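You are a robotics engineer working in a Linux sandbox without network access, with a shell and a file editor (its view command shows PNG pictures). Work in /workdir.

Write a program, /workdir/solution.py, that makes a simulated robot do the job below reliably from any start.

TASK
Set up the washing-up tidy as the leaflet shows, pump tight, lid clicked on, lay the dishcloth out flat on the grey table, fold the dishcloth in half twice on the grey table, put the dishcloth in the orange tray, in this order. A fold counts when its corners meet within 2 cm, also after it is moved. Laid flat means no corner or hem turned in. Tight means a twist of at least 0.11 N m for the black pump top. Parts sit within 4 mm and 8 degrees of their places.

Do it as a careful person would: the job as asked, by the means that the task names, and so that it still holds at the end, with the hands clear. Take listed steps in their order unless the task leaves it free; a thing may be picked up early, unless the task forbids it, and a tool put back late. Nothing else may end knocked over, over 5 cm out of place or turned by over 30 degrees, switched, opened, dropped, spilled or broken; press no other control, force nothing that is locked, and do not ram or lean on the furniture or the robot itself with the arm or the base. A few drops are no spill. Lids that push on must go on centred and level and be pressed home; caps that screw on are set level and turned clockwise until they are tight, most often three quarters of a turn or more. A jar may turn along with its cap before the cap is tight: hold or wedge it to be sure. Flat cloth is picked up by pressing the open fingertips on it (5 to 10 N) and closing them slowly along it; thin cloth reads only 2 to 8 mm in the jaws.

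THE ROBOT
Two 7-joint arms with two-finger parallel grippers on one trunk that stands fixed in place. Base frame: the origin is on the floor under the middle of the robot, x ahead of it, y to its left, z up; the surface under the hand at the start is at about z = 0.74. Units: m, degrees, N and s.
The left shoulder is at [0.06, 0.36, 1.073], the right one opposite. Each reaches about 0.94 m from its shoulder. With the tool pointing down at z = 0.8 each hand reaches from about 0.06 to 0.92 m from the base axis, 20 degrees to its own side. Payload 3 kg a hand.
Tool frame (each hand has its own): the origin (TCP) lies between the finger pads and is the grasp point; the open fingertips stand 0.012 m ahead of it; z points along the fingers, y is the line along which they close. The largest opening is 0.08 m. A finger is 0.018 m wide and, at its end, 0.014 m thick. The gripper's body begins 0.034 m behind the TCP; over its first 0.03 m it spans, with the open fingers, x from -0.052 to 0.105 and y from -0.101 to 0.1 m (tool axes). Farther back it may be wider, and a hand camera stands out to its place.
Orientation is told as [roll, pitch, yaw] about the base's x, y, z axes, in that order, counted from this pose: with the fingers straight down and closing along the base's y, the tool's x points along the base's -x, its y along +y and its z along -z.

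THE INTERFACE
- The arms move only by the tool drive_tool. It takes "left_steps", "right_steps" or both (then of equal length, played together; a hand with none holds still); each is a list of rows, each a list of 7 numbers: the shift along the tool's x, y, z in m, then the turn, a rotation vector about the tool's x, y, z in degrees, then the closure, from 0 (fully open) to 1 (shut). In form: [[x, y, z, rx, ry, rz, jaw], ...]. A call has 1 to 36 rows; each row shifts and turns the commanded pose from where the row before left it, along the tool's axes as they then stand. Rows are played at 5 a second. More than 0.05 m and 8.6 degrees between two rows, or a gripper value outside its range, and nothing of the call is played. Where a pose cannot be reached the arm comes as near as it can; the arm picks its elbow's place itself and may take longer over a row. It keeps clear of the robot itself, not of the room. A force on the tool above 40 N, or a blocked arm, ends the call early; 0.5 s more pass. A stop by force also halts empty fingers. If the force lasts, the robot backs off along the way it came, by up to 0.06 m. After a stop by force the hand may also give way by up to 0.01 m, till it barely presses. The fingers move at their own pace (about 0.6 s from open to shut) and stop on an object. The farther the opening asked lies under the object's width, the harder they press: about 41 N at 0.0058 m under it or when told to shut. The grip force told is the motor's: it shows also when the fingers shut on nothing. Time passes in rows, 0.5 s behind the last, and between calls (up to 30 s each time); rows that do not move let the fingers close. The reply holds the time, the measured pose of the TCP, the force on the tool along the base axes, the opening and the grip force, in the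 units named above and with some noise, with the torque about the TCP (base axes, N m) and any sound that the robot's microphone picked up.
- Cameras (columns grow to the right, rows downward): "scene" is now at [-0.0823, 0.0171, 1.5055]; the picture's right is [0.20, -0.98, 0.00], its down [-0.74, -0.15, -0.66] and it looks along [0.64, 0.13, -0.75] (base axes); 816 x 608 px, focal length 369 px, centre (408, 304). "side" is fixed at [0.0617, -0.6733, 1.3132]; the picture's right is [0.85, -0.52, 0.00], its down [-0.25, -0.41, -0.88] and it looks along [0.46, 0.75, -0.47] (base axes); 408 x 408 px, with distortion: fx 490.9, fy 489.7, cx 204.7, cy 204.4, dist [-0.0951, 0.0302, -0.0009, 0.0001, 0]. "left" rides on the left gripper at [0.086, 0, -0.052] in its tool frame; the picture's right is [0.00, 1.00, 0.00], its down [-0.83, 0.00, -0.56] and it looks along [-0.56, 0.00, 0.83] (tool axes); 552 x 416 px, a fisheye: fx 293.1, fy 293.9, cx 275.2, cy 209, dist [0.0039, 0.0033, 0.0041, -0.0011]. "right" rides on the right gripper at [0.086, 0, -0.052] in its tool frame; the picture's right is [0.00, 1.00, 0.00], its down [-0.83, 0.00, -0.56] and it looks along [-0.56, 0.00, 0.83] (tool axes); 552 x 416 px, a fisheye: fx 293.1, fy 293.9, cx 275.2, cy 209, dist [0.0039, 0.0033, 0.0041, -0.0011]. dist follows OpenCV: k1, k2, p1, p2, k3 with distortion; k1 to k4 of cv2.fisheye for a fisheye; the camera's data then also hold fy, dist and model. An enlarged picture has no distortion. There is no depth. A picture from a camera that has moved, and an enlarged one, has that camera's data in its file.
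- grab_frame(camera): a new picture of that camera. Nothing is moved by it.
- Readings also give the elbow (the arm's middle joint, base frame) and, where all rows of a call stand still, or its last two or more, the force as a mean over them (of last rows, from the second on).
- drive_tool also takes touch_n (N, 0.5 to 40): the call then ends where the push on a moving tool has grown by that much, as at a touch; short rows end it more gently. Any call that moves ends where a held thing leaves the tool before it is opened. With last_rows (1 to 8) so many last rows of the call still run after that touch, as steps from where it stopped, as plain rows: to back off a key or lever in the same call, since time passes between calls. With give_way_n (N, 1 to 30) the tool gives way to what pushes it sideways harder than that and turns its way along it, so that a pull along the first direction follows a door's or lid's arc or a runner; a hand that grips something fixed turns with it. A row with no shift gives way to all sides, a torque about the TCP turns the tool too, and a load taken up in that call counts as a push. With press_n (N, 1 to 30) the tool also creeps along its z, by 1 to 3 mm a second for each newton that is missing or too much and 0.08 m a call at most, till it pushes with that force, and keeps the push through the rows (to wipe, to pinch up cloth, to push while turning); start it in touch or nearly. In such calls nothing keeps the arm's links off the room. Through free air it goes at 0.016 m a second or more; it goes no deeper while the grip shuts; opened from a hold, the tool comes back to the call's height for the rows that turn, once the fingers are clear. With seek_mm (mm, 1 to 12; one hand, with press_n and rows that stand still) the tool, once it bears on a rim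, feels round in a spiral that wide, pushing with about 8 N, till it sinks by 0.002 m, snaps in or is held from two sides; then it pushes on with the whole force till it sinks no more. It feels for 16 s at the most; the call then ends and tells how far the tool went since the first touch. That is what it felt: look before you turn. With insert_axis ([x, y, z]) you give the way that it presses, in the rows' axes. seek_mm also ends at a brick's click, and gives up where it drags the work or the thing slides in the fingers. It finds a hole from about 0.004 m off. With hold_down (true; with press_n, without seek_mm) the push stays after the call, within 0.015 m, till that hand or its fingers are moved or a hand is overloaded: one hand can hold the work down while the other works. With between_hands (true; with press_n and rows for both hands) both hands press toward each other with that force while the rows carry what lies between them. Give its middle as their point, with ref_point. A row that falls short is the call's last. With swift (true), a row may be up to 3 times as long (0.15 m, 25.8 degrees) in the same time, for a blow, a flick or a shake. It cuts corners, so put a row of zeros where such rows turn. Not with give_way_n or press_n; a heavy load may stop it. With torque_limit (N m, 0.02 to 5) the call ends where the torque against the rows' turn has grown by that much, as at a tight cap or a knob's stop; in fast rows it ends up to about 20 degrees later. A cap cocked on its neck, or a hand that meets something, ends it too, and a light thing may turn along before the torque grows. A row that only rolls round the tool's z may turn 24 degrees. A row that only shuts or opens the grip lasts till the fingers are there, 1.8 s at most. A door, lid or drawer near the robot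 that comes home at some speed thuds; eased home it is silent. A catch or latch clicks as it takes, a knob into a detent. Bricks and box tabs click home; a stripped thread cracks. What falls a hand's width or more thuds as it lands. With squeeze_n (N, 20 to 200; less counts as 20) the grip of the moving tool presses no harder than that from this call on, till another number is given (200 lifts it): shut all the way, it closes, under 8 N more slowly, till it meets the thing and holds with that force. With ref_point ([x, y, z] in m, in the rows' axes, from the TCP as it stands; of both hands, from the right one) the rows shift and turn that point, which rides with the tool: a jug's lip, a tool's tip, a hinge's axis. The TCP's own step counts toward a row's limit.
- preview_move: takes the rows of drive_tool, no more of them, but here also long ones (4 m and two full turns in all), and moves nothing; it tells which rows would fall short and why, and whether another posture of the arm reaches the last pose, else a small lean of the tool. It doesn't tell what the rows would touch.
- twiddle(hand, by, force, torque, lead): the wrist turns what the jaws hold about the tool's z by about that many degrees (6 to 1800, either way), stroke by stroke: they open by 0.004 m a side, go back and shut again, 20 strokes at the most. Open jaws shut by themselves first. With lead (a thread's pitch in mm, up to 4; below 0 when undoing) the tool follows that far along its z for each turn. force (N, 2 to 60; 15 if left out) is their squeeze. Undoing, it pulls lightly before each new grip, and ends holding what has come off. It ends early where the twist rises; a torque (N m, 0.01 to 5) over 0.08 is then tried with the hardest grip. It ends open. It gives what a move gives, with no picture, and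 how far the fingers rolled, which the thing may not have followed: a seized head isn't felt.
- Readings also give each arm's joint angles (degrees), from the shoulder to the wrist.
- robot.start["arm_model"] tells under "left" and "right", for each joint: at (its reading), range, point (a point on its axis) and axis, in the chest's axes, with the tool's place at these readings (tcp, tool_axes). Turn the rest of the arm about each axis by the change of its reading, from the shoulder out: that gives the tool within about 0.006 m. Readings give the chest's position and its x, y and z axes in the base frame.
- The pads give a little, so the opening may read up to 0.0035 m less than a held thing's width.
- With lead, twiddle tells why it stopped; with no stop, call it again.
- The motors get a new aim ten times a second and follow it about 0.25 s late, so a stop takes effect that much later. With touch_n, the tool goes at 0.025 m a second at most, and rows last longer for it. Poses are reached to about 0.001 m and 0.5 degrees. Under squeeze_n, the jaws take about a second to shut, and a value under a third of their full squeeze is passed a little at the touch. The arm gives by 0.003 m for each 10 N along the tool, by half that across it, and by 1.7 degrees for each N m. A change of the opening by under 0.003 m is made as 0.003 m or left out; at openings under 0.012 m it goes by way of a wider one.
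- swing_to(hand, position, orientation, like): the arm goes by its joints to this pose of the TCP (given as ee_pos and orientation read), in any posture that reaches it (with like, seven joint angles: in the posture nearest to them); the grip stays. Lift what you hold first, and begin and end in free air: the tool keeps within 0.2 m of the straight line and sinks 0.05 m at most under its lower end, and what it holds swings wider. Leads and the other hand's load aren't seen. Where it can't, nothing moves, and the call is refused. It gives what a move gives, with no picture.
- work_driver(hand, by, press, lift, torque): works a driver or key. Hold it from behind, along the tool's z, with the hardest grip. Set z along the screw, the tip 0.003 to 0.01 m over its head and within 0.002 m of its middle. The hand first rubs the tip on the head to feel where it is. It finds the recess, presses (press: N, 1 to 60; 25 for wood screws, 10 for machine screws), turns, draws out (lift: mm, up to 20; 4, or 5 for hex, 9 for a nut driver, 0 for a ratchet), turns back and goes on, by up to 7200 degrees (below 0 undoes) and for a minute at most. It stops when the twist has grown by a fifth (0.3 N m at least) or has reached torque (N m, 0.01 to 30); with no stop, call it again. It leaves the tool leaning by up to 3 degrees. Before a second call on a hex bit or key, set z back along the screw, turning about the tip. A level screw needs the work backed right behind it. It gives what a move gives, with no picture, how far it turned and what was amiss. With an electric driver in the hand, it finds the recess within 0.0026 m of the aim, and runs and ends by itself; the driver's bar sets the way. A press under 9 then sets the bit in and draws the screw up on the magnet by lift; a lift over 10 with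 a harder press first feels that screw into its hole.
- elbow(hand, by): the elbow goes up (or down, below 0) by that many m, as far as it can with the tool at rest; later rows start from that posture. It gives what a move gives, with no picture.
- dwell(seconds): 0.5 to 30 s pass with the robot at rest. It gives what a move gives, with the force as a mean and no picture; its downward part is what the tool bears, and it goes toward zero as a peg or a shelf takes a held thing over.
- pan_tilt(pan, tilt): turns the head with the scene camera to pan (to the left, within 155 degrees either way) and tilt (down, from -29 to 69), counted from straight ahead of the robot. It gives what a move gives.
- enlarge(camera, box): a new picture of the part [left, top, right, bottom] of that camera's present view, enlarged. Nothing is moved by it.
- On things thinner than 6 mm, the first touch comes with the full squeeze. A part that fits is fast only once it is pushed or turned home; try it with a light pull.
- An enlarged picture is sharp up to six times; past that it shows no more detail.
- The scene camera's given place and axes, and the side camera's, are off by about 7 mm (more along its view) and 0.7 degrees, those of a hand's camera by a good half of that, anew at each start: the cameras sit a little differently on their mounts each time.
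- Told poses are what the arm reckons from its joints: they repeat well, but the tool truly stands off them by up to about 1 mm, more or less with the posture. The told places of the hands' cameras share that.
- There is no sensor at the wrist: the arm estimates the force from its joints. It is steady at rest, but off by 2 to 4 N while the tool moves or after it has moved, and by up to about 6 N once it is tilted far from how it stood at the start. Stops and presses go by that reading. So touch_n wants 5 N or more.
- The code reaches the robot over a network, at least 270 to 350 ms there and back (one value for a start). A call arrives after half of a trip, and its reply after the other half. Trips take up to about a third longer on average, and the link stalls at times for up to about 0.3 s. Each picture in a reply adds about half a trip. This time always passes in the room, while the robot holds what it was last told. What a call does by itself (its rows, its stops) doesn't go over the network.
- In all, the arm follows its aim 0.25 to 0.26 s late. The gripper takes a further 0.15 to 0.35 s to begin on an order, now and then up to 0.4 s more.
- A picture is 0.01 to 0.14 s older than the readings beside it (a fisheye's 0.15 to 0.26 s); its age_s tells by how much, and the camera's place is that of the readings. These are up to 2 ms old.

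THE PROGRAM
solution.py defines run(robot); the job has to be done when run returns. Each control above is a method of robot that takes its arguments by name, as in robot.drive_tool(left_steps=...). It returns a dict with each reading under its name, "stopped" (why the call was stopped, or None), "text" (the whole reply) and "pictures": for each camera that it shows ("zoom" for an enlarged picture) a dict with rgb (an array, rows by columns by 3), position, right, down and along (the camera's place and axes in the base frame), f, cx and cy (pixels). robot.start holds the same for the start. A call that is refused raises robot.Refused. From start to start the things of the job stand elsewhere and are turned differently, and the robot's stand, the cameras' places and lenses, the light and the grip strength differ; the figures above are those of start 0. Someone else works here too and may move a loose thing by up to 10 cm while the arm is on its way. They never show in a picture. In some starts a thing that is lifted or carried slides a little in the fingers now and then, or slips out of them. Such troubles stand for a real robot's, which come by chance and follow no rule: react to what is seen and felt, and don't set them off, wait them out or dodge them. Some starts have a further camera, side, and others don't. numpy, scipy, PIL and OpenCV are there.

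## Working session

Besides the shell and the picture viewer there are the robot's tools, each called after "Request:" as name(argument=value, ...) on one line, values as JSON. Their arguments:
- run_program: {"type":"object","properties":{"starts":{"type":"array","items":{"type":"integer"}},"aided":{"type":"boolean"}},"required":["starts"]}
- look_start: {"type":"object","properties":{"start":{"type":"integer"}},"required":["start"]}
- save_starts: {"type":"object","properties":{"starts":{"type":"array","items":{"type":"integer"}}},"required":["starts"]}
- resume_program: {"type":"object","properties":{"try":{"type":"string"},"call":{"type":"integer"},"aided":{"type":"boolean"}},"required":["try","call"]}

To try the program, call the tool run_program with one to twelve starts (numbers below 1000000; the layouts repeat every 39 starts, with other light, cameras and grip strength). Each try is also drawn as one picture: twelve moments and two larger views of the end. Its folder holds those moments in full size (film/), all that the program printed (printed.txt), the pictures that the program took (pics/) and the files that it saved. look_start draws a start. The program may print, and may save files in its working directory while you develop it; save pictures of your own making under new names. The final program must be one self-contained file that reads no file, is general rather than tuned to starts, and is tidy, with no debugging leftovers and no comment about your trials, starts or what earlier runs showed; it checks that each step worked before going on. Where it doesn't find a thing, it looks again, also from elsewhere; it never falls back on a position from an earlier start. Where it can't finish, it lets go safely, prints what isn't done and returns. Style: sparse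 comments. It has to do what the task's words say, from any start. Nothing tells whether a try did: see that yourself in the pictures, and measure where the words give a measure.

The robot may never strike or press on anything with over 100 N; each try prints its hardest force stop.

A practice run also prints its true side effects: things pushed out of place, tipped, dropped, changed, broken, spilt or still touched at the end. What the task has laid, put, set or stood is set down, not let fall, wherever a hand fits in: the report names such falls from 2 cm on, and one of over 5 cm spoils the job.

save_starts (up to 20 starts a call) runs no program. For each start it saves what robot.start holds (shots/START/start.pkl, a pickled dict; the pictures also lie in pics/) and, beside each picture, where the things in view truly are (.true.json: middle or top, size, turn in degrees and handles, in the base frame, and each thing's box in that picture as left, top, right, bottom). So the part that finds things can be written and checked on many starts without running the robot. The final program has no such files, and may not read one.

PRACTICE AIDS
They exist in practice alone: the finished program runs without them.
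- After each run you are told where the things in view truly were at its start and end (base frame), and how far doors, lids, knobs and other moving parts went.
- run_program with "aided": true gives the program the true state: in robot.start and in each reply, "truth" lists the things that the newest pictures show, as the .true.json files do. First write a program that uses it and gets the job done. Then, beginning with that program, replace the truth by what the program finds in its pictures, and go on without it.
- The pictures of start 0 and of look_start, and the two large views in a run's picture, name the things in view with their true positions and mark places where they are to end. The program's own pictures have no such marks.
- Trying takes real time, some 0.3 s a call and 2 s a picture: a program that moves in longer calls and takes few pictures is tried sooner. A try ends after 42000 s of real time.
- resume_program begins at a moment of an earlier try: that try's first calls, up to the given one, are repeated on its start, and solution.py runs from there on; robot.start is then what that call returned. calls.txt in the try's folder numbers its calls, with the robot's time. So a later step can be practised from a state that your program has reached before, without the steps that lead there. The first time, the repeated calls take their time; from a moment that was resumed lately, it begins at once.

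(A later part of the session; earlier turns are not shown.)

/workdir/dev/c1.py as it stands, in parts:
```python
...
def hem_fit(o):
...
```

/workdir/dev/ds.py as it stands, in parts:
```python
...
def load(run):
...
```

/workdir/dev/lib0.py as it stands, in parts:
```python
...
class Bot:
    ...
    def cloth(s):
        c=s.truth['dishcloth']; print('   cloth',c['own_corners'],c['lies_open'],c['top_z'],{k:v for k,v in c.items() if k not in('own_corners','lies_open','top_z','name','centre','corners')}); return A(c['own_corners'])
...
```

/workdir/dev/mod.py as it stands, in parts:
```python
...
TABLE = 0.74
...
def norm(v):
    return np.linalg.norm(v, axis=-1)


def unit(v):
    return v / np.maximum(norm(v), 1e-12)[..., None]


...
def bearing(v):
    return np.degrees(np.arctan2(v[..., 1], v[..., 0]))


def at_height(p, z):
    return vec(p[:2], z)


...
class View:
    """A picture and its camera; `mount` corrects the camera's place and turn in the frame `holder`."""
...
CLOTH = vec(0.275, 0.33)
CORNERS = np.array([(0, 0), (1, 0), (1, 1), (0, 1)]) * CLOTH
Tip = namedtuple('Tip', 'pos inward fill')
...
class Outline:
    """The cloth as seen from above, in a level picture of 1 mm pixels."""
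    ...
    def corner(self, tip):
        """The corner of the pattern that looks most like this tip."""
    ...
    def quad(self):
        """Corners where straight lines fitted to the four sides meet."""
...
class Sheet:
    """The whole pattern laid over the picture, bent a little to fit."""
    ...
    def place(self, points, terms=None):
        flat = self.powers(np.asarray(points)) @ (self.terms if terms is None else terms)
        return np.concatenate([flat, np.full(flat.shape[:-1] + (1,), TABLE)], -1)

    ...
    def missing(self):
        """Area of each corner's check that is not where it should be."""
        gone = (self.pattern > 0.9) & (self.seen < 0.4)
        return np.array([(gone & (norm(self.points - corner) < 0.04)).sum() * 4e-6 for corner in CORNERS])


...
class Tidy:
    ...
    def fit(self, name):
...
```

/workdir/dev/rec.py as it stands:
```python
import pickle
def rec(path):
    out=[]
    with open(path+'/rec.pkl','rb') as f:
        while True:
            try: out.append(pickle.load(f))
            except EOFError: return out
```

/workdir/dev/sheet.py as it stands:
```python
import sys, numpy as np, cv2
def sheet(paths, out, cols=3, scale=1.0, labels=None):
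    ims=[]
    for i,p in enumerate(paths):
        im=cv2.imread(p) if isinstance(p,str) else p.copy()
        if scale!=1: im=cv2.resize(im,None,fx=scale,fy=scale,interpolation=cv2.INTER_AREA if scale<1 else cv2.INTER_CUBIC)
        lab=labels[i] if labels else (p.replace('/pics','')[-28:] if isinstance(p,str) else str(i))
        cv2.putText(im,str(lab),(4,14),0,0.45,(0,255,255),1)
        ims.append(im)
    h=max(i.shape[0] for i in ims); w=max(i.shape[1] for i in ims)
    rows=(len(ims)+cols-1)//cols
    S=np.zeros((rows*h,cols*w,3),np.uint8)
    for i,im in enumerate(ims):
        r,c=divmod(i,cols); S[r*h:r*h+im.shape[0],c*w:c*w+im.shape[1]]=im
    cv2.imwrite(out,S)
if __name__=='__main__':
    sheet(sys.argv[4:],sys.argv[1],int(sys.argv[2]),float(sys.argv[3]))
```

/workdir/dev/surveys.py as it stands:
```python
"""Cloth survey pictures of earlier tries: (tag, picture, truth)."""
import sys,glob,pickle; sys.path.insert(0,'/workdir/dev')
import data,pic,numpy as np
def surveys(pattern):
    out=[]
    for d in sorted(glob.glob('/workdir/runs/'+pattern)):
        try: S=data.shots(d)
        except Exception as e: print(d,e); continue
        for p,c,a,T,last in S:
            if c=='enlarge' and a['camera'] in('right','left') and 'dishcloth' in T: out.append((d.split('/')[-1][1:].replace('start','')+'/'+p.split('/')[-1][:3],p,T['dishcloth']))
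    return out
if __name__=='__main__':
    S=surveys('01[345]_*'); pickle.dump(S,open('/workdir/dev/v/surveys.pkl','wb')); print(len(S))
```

View /workdir/dev/v/a.png

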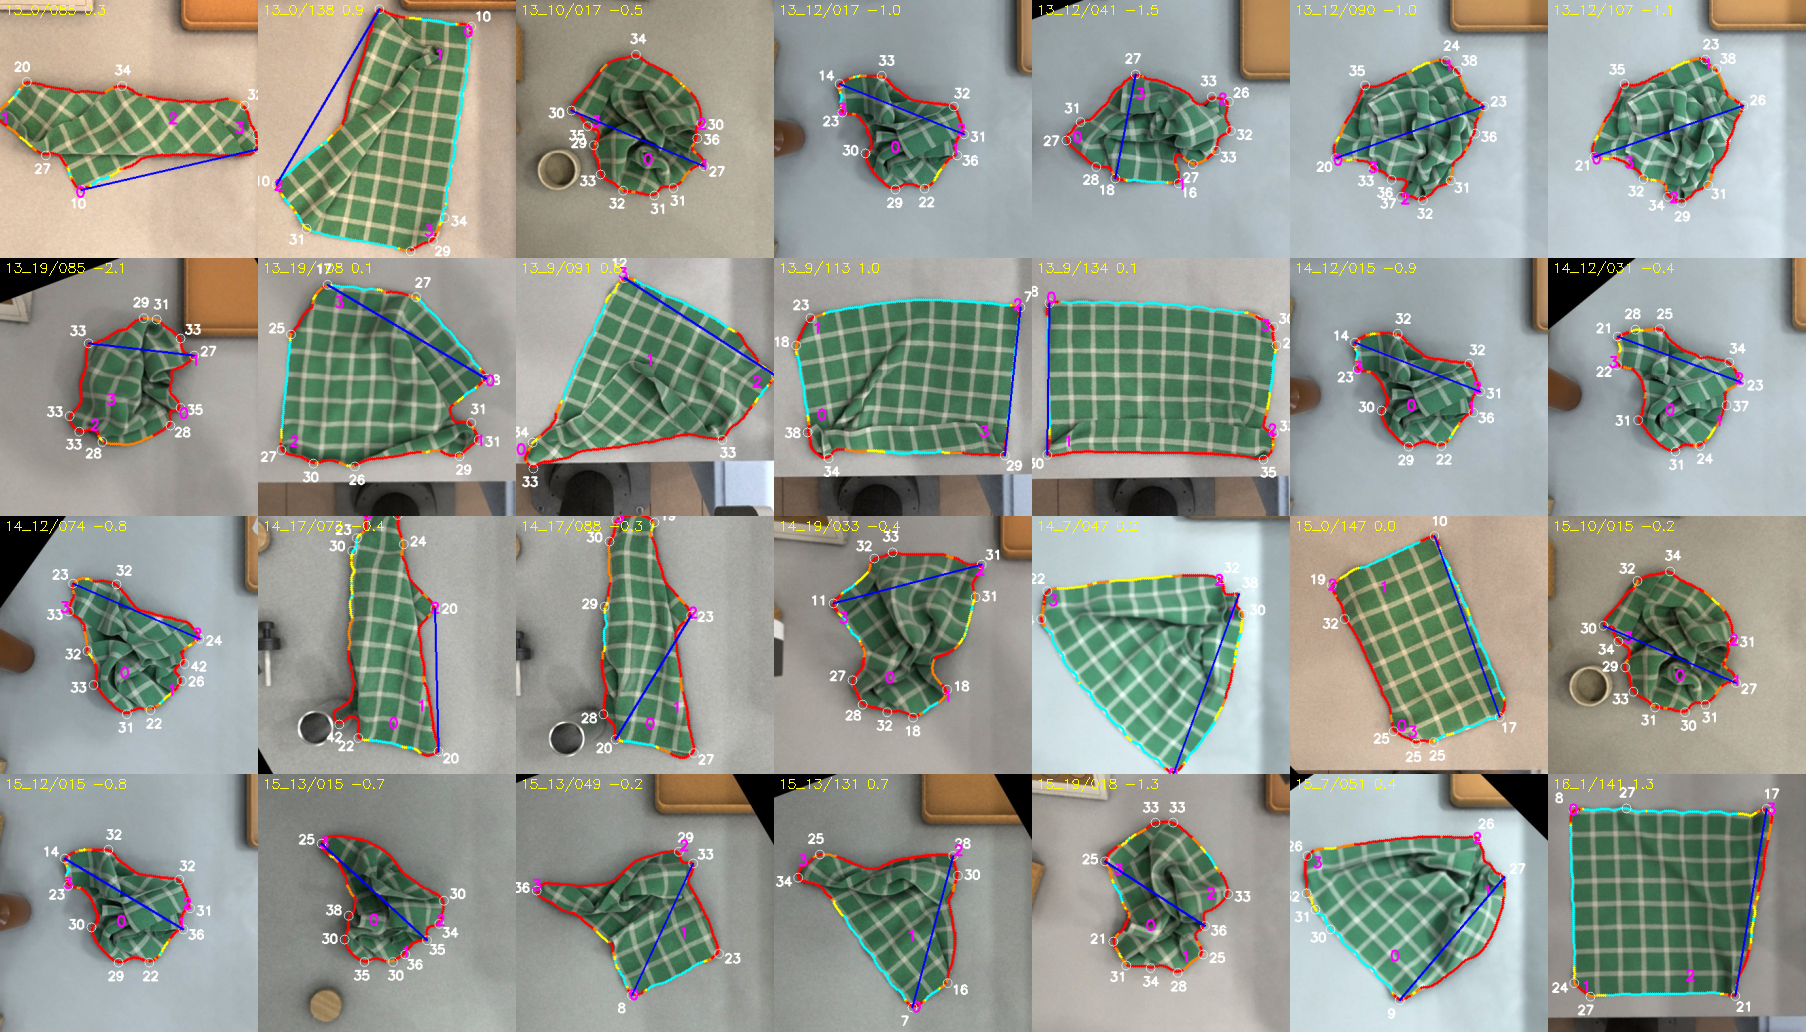

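```bash
cd /workdir/dev; cat > c4.py <<'E'
"""Corner misfits on nearly flat cloth."""
from c1 import *
from sheet import sheet
R=[];ims=[];L=[]
for tag,p,t in surveys('01[456]_*'):
    d=json.load(open(p[:-3]+'json'))
    if d['along'][2]>-0.9 or t['lies_open']<0.955: continue
    d['rgb']=cv2.imread(p)[...,::-1]; v=View(d); C=np.array(t['own_corners'])
    o=Outline(v,at_height(np.array(t['centre']),TABLE)); s=Sheet(o); P=s.place(CORNERS); line,fit=hem_fit(o)
    off=np.median(C-P,0); e=norm((C-P-off)[:,:2]); miss=s.missing()
    if np.median(e)>.05: continue
    q=o.quad(); far=np.min([norm((line-c)[:,:2]) for c in q],0)>.035
    for i in range(4):
        k=norm((q-P[i])[:,:2]).argmin()
        c=o.corner(Tip(q[k],bearing(unit(q[k-1]-q[k])+unit(q[(k+1)%4]-q[k])),0))
        R.append((e[i]*1000,(C[i,2]-TABLE-.001)*1000,c.misfit,miss[i]*1e6,norm((o.edge-q[k])[:,:2]).min()*1000))
        px=((o.grid[0,0]-q[k])*1000).astype(int); 
        if 0.085<c.misfit<.16: ims.append(cv2.resize(np.clip(o.image[max(px[0]-45,0):px[0]+45,max(px[1]-45,0):px[1]+45,::-1]*1.4,0,255).astype(np.uint8),(150,150))); L.append('e%.0f z%.0f m%.0f %.0f'%(R[-1][0],R[-1][1],c.misfit*100,R[-1][3]))
    print(tag,t['lies_open'],'area %.3f'%(o.area/CLOTH.prod()),'sheet %.3f'%s.misfit,'hem max %.2f mean %.2f'%(fit[far].max(),fit[far].mean()),np.round(np.sort(norm(q-np.roll(q,1,0)))*1000),'e',np.round(e*1000),'z',np.round((C[:,2]-TABLE-.001)*1000),'m',np.round([r[2]*100 for r in R[-4:]]))
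R=np.array(R)
for lo,hi in ((0,.07),(.07,.085),(.085,.1),(.1,.115),(.115,.13),(.13,.16),(.16,1)):
    r=R[(R[:,2]>=lo)&(R[:,2]<hi)]; print(lo,hi,len(r),'e',np.round(np.percentile(r[:,0],[50,90,100])),'z',np.round(np.percentile(r[:,1],[50,90,100])),'gap',np.round(np.percentile(r[:,4],[50,90,100]),1))
o=np.argsort([l.split()[2][1:].zfill(2) for l in L]); sheet([ims[i] for i in o][:60],'v/a.png',12,1,[L[i] for i in o][:60])
E
timeout 570 python3 c4.py | cut -c1-170
```

```text
14_11/062 0.98 area 0.951 sheet 0.094 hem max 0.32 mean 0.12 [264. 267. 320. 328.] e [ 1.  6.  3. 10.] z [0. 0. 0. 0.] m [11. 12. 27. 13.]
14_14/046 1.0 area 0.993 sheet 0.068 hem max 0.21 mean 0.10 [271. 271. 327. 333.] e [1. 5. 6. 1.] z [0. 0. 0. 1.] m [ 9.  8. 21. 12.]
14_15/045 0.97 area 0.994 sheet 0.101 hem max 0.35 mean 0.10 [272. 274. 324. 338.] e [ 3.  3. 23.  1.] z [0. 0. 0. 1.] m [ 9.  9. 30. 12.]
14_15/061 0.97 area 0.998 sheet 0.097 hem max 0.35 mean 0.10 [273. 276. 327. 334.] e [ 3.  4. 16.  3.] z [0. 0. 0. 2.] m [12. 17. 29. 11.]
14_16/045 0.98 area 0.970 sheet 0.073 hem max 0.19 mean 0.11 [266. 271. 326. 327.] e [1. 9. 6. 1.] z [0. 0. 0. 0.] m [ 9.  8. 24. 18.]
14_16/060 0.98 area 0.969 sheet 0.072 hem max 0.19 mean 0.10 [268. 271. 322. 328.] e [2. 5. 7. 1.] z [0. 0. 0. 1.] m [ 8. 14. 24. 16.]
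14_7/115 0.96 area 1.014 sheet 0.097 hem max 0.24 mean 0.12 [272. 277. 332. 342.] e [ 4. 24.  4. 29.] z [ 0. 19.  0.  0.] m [20. 26.  9. 25.]
15_10/089 0.98 area 0.965 sheet 0.073 hem max 0.24 mean 0.11 [269. 270. 321. 327.] e [ 3.  2.  7. 15.] z [11.  0.  7. 16.] m [17. 11. 14. 25.]
15_11/102 0.98 area 0.958 sheet 0.077 hem max 0.18 mean 0.12 [266. 269. 322. 325.] e [5. 4. 7. 4.] z [10.  0.  2.  3.] m [18. 15. 12. 13.]
15_14/073 0.99 area 0.984 sheet 0.070 hem max 0.15 mean 0.09 [268. 271. 327. 332.] e [3. 1. 5. 1.] z [6. 3. 0. 4.] m [14.  8. 10. 13.]
15_15/125 0.97 area 0.993 sheet 0.106 hem max 0.37 mean 0.11 [275. 276. 323. 336.] e [ 1.  2.  1. 53.] z [8. 0. 5. 0.] m [11. 11. 21. 43.]
15_16/106 0.99 area 0.979 sheet 0.065 hem max 0.16 mean 0.10 [268. 272. 324. 332.] e [1. 1. 7. 3.] z [8. 0. 0. 0.] m [11. 15. 12. 17.]
15_7/106 0.98 area 1.032 sheet 0.085 hem max 0.26 mean 0.11 [278. 279. 335. 337.] e [ 2. 14.  2. 38.] z [ 7. 21.  0.  0.] m [10. 11.  9. 31.]
15_9/079 0.96 area 0.994 sheet 0.083 hem max 0.24 mean 0.11 [266. 270. 333. 340.] e [6. 8. 4. 9.] z [0. 4. 0. 1.] m [11.  6. 21. 19.]
15_9/133 0.97 area 1.006 sheet 0.078 hem max 0.25 mean 0.10 [268. 274. 334. 340.] e [ 4.  7.  4. 32.] z [0. 6. 0. 0.] m [16. 11. 12. 29.]
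16_0/080 0.98 area 1.034 sheet 0.072 hem max 0.20 mean 0.10 [277. 279. 329. 343.] e [4. 2. 5. 7.] z [0. 0. 2. 0.] m [ 7.  7. 19. 12.]
16_1/189 0.99 area 0.995 sheet 0.068 hem max 0.21 mean 0.11 [270. 274. 329. 332.] e [4. 4. 3. 3.] z [9. 0. 2. 0.] m [15. 15.  9. 14.]
16_1/198 1.0 area 0.996 sheet 0.066 hem max 0.21 mean 0.11 [270. 273. 330. 331.] e [5. 3. 3. 3.] z [5. 0. 2. 0.] m [13. 14.  9. 14.]
16_10/105 0.97 area 0.965 sheet 0.077 hem max 0.26 mean 0.11 [265. 270. 324. 328.] e [ 8. 23.  6.  1.] z [7. 0. 0. 0.] m [16. 28. 13. 10.]
16_10/115 0.97 area 0.968 sheet 0.075 hem max 0.26 mean 0.11 [266. 270. 326. 327.] e [ 7. 23.  6.  1.] z [3. 0. 0. 0.] m [15. 28. 13. 10.]
16_10/137 0.99 area 0.970 sheet 0.081 hem max 0.25 mean 0.11 [264. 270. 326. 331.] e [ 5. 25.  5.  1.] z [9. 0. 0. 0.] m [12. 30. 13. 13.]
16_10/148 0.99 area 0.974 sheet 0.079 hem max 0.25 mean 0.10 [266. 270. 326. 331.] e [ 5. 24.  6.  1.] z [6. 0. 0. 0.] m [ 9. 29. 13. 12.]
16_10/172 0.99 area 0.967 sheet 0.080 hem max 0.26 mean 0.12 [266. 271. 321. 331.] e [5. 3. 8. 4.] z [4. 0. 7. 0.] m [ 8. 18. 26. 27.]
16_10/181 0.99 area 0.972 sheet 0.073 hem max 0.25 mean 0.11 [266. 271. 324. 330.] e [5. 3. 7. 4.] z [4. 0. 4. 0.] m [ 9. 18. 19. 26.]
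16_14/073 0.99 area 0.991 sheet 0.073 hem max 0.25 mean 0.10 [271. 273. 326. 334.] e [ 2.  1.  6. 30.] z [0. 0. 5. 0.] m [ 8.  8. 15. 29.]
16_14/083 0.99 area 0.993 sheet 0.073 hem max 0.25 mean 0.10 [272. 272. 327. 334.] e [ 3.  1.  6. 30.] z [0. 0. 2. 0.] m [ 8.  8. 13. 30.]
16_14/106 0.99 area 0.987 sheet 0.078 hem max 0.25 mean 0.10 [270. 270. 330. 332.] e [ 2.  0.  3. 27.] z [0. 0. 7. 0.] m [ 8. 13. 12. 30.]
16_14/116 0.99 area 0.987 sheet 0.084 hem max 0.25 mean 0.10 [270. 271. 330. 332.] e [ 2.  0.  4. 27.] z [0. 0. 3. 0.] m [ 8. 19. 13. 30.]
16_14/138 0.99 area 0.998 sheet 0.063 hem max 0.20 mean 0.10 [270. 273. 331. 333.] e [1. 1. 3. 1.] z [10.  0.  2.  0.] m [11. 12. 12. 16.]
16_14/147 0.99 area 1.000 sheet 0.063 hem max 0.21 mean 0.10 [270. 274. 332. 334.] e [1. 1. 3. 1.] z [7. 0. 2. 0.] m [10. 12. 12. 16.]
16_15/113 0.98 area 1.004 sheet 0.089 hem max 0.32 mean 0.11 [273. 274. 329. 338.] e [ 4.  2.  2. 15.] z [1. 1. 5. 0.] m [12.  8. 28. 29.]
16_15/122 0.98 area 1.010 sheet 0.077 hem max 0.26 mean 0.10 [273. 275. 332. 337.] e [ 2.  1.  2. 16.] z [1. 1. 1. 0.] m [12.  8. 14. 29.]
16_15/187 0.98 area 1.015 sheet 0.078 hem max 0.26 mean 0.10 [274. 275. 333. 338.] e [ 2. 33.  2.  7.] z [6. 0. 5. 0.] m [11. 28. 13. 18.]
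16_15/206 0.98 area 1.017 sheet 0.079 hem max 0.26 mean 0.10 [275. 276. 334. 337.] e [ 3. 33.  3.  7.] z [6. 0. 4. 0.] m [10. 28. 13. 17.]
16_16/117 0.98 area 0.977 sheet 0.076 hem max 0.28 mean 0.10 [267. 271. 325. 333.] e [6. 8. 7. 1.] z [0. 0. 5. 0.] m [ 8. 29. 11.  9.]
16_16/129 0.98 area 0.976 sheet 0.076 hem max 0.28 mean 0.10 [267. 271. 326. 332.] e [6. 8. 7. 1.] z [0. 0. 3. 0.] m [ 8. 30. 11. 10.]
16_3/083 0.99 area 1.011 sheet 0.074 hem max 0.24 mean 0.09 [270. 277. 331. 337.] e [ 1.  1.  1. 19.] z [0. 0. 7. 0.] m [ 7.  6. 25. 22.]
16_3/093 0.99 area 1.013 sheet 0.063 hem max 0.22 mean 0.09 [271. 276. 331. 337.] e [ 1.  1.  1. 20.] z [0. 0. 2. 0.] m [ 7.  6. 15. 21.]
16_3/125 0.99 area 1.020 sheet 0.066 hem max 0.23 mean 0.10 [273. 275. 335. 338.] e [ 1. 12.  1.  6.] z [0. 0. 5. 0.] m [ 7. 24. 14. 14.]
16_3/137 0.99 area 1.022 sheet 0.064 hem max 0.22 mean 0.09 [273. 277. 335. 339.] e [ 1. 14.  1.  5.] z [0. 0. 4. 0.] m [ 6. 24. 10. 14.]
16_3/167 0.99 area 1.019 sheet 0.062 hem max 0.19 mean 0.09 [272. 275. 334. 338.] e [1. 6. 1. 4.] z [1. 0. 3. 0.] m [16. 19.  8. 14.]
16_7/185 0.96 area 1.016 sheet 0.098 hem max 0.26 mean 0.11 [266. 280. 326. 348.] e [ 4.  8.  5. 14.] z [ 8.  0.  2. 16.] m [27. 14. 10. 12.]
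16_7/204 0.97 area 1.025 sheet 0.088 hem max 0.27 mean 0.11 [267. 279. 329. 346.] e [ 3.  6.  3. 10.] z [ 8.  0.  2. 15.] m [16. 14. 10. 10.]
16_7/223 0.97 area 1.025 sheet 0.088 hem max 0.27 mean 0.11 [267. 279. 330. 346.] e [ 3.  7.  3. 10.] z [ 7.  0.  2. 15.] m [16. 14.  9. 10.]
16_9/152 0.96 area 0.987 sheet 0.095 hem max 0.30 mean 0.10 [264. 276. 318. 340.] e [3. 4. 3. 3.] z [12.  0.  7.  0.] m [24. 11. 13.  9.]
16_9/170 0.96 area 0.997 sheet 0.086 hem max 0.30 mean 0.10 [266. 275. 323. 338.] e [3. 6. 3. 1.] z [6. 0. 6. 0.] m [16.  9. 12.  9.]
16_9/199 0.98 area 1.019 sheet 0.078 hem max 0.24 mean 0.10 [275. 276. 334. 336.] e [ 4. 29.  3.  4.] z [11.  0. 10.  0.] m [17. 28. 13. 14.]
16_9/217 0.99 area 1.020 sheet 0.074 hem max 0.24 mean 0.10 [273. 276. 334. 337.] e [ 4. 29.  1.  3.] z [6. 0. 7. 0.] m [14. 28. 10. 14.]
0 0.07 7 e [1. 4. 8.] z [0. 2. 4.] gap [4.2 5.5 5.6]
0.07 0.085 18 e [2. 6. 9.] z [0. 3. 4.] gap [3.3 4.8 5.7]
0.085 0.1 25 e [ 3.  5. 10.] z [ 0.  7. 15.] gap [3.7 4.3 5.3]
0.1 0.115 17 e [ 3.  7. 14.] z [ 5.  9. 21.] gap [3.  4.3 4.9]
0.115 0.13 29 e [ 3.  7. 14.] z [ 1.  7. 16.] gap [3.3 7.8 8.2]
0.13 0.16 34 e [4. 7. 8.] z [0. 7. 9.] gap [4.3 7.8 9.8]
0.16 1 62 e [ 7. 30. 53.] z [ 0.  8. 19.] gap [11.3 17.8 26. ]
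```

View /workdir/dev/v/a.png

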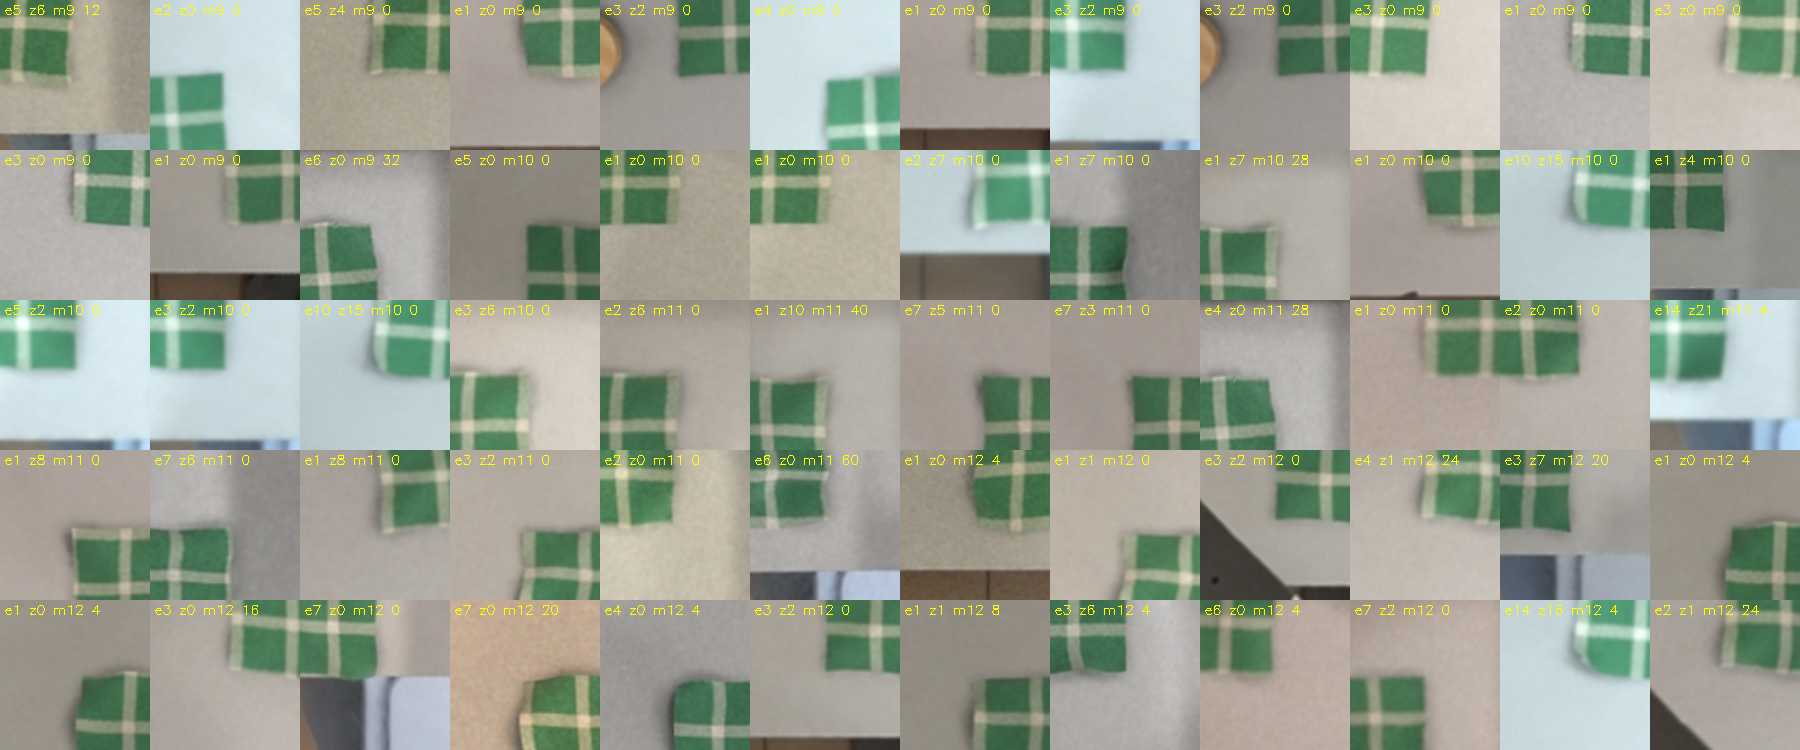

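```bash
cd /workdir/dev; grep -l "left the tool" ../runs/0{13,14,15,16}_*/log.txt; grep -h "STOP" ../runs/027_start{42,55}/log.txt | grep -o "STOP:.*" | sort | uniq -c | sort -rn | sed -n 1,5p | cut -c1-160; grep -h "left the tool" ../runs/0*/log.txt | grep -o "STOP:.*" | sort | uniq -c | cut -c1-200; cat ../runs/025_start0/printed.txt | cut -c1-200 | head -30; python3 - <<'E'
import glob,numpy as np
from rec import rec
for run in sorted(glob.glob('/workdir/runs/01[456]_start*')):
    R=rec(run); first=None; tray0=None; T={}
    for c,a,r in R:
        for t in r.get('truth') or []: T[t['name']]=t
        if 'dishcloth' in T and 'orange tray' in T:
            if first is None: first=np.array(T['dishcloth']['own_corners']); tray0=np.array(T['orange tray']['centre'])
            if np.linalg.norm(tray0-T['orange tray']['centre'])>.1 and any(t['name']=='dishcloth' for t in r.get('truth') or []):
                d=np.array(T['dishcloth']['own_corners'])-first
                if np.abs(d).max()>.004: print(run[-11:],(d*1000).round().astype(int).tolist(),'z2',first[2,2])
                break
E
```

```text
../runs/013_start12/log.txt
../runs/016_start1/log.txt
../runs/016_start2/log.txt
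../runs/016_start9/log.txt
      5 STOP:row 7 (left hand): touch {'stops so far': '1, the hardest at 40 N'}
      3 STOP:row 6 (left hand): touch 
      3 STOP:row 3 (left hand): touch {'stops so far': '1, the hardest at 40 N'}
      2 STOP:row 6 (left hand): touch {'stops so far': '1, the hardest at 40 N'}
      2 STOP:row 4 (left hand): touch {'stops so far': '1, the hardest at 40 N'}
      1 STOP:row 1 (left hand): the held thing left the tool 
      1 STOP:row 11 (left hand): the held thing left the tool 
      3 STOP:row 2 (left hand): the held thing left the tool 
      1 STOP:row 3 (left hand): the held thing left the tool 
      1 STOP:row 4 (left hand): the held thing left the tool {'stops so far': '1, the hardest at 40 N'}
      1 STOP:row 4 (right hand): the held thing left the tool 
      1 STOP:row 6 (left hand): the held thing left the tool {'heard': 'thud'}
      1 STOP:row 6 (right hand): the held thing left the tool {'stops so far': '1, the hardest at 62 N'}
      1 STOP:row 7 (right hand): the held thing left the tool 
      1 STOP:stopped (left hand): the held thing left the tool {'heard': 'thud', 'stops so far': '4, the hardest at 43 N'}
      1 STOP:stopped (left hand): the held thing left the tool {'heard': 'thud'}
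fold1        open 0.51 top 12 ( 706  131   7) ( 698 -138   2) ( 693 -136   1) ( 705  131   3) | 03 4 12 5 01 269 32 267 max 269
turned       open 0.51 top 10 ( 646  -78   6) ( 376  -85  -2) ( 379  -81  -3) ( 647  -77   3) | 03 3 12 5 01 270 32 268 max 271
fold2 [array([ 46.,  15.,  -0., 143., -98.,  24.,  49.])] cost 0.9 {'right': (90, 0, 35)}
under        open 0.51 top 10 ( 646  -78   6) ( 376  -85  -2) ( 379  -81  -3) ( 647  -77   3) | 03 3 12 5 01 270 32 268 max 271
raised       open 0.50 top 29 ( 646  -78   6) ( 375  -80  11) ( 376  -77   8) ( 647  -77   3) | 03 3 12 4 01 271 32 271 max 272
shut         open 0.50 top 30 ( 645  -78   6) ( 372  -80  17) ( 373  -78  12) ( 645  -77   3) | 03 3 12 5 01 273 32 272 max 273
   gaps [0.0025]
top          open 0.32 top 128 ( 645  -78   6) ( 521  -79 125) ( 487  -71 119) ( 645  -77   3) | 03 3 12 35 01 172 32 196 max 196
end          open 0.25 top 54 ( 645  -78   6) ( 648  -76  39) ( 626  -75  50) ( 646  -77   3) | 03 3 12 25 01 33 32 51 max 51
free         open 0.26 top 32 ( 645  -79   5) ( 660  -75   3) ( 653  -72   7) ( 646  -78   3) | 03 2 12 9 01 16 32 10 max 16
corner       open 0.26 top 32 ( 364   76  -4) ( 358   62  -1) ( 364   66   4) ( 370   75 -14) | 03 12 12 9 01 16 32 21 max 22
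carry cost 2.3 {'right': (-146, 90)}
under        open 0.26 top 31 ( 364   76  -4) ( 358   62  -2) ( 364   66   4) ( 372   75 -13) | 03 12 12 9 01 15 32 21 max 22
raised       open 0.24 top 50 ( 385   76  44) ( 382   62  50) ( 388   65  49) ( 387   75  25) | 03 19 12 7 01 16 32 26 max 29
shut         open 0.24 top 41 ( 373   75  35) ( 368   61  41) ( 376   65  41) ( 385   75  23) | 03 17 12 9 01 16 32 22 max 28
   gaps [0.0055]
hang         open 0.09 top 272 ( 481 -241 266) ( 473 -223 272) ( 471 -229 270) ( 476 -244 250) | 03 17 12 7 01 21 32 25 max 31
end          open 0.25 top 59 ( 639 -135  54) ( 632 -115  59) ( 630 -122  59) ( 630 -140  41) | 03 17 12 7 01 22 32 25 max 31
free         open 0.27 top 24 ( 655 -122  14) ( 649 -104  11) ( 647 -113  16) ( 653 -124  12) | 03 3 12 10 01 19 32 13 max 20
ended 19:05:12
014_start14 [[0, 0, 0], [0, 0, 0], [22, -16, -21], [0, 0, 0]] z2 0.762
014_start15 [[0, 0, 0], [0, 0, -1], [81, -32, -4], [1, 2, 0]] z2 0.745
014_start19 [[0, 0, 0], [14, -25, 10], [124, -21, 0], [4, 12, 3]] z2 0.741
/014_start4 [[98, -133, 0], [225, -78, -1], [234, 5, -11], [-79, -55, 0]] z2 0.752
/014_start7 [[0, 0, 0], [0, 0, 0], [-7, -1, -7], [0, 0, 0]] z2 0.748
015_start13 [[0, 0, 0], [0, 0, 0], [-1, 5, -5], [-2, -1, 0]] z2 0.752
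015_start14 [[0, 0, 0], [0, 0, 0], [-7, 3, -21], [0, 0, 0]] z2 0.762
015_start15 [[0, 0, 0], [0, 0, 0], [16, -23, -4], [0, 1, 0]] z2 0.745
015_start19 [[0, 0, 0], [0, 0, 0], [10, -1, 0], [0, 0, 0]] z2 0.741
/015_start4 [[15, -124, 0], [210, -83, 0], [225, -6, -11], [-95, -65, 0]] z2 0.752
/015_start7 [[0, 0, 0], [0, 0, 0], [-11, 3, -7], [0, 0, 0]] z2 0.748
016_start14 [[0, 0, 0], [0, 0, 0], [-7, 3, -21], [0, 0, 0]] z2 0.762
016_start15 [[0, 0, 0], [0, 0, 0], [16, -23, -4], [0, 1, 0]] z2 0.745
/016_start2 [[0, 0, 0], [-1, 1, -1], [4, -11, 1], [0, 0, 0]] z2 0.741
/016_start7 [[0, 0, 0], [0, 0, 0], [-11, 3, -7], [0, 0, 0]] z2 0.748
```

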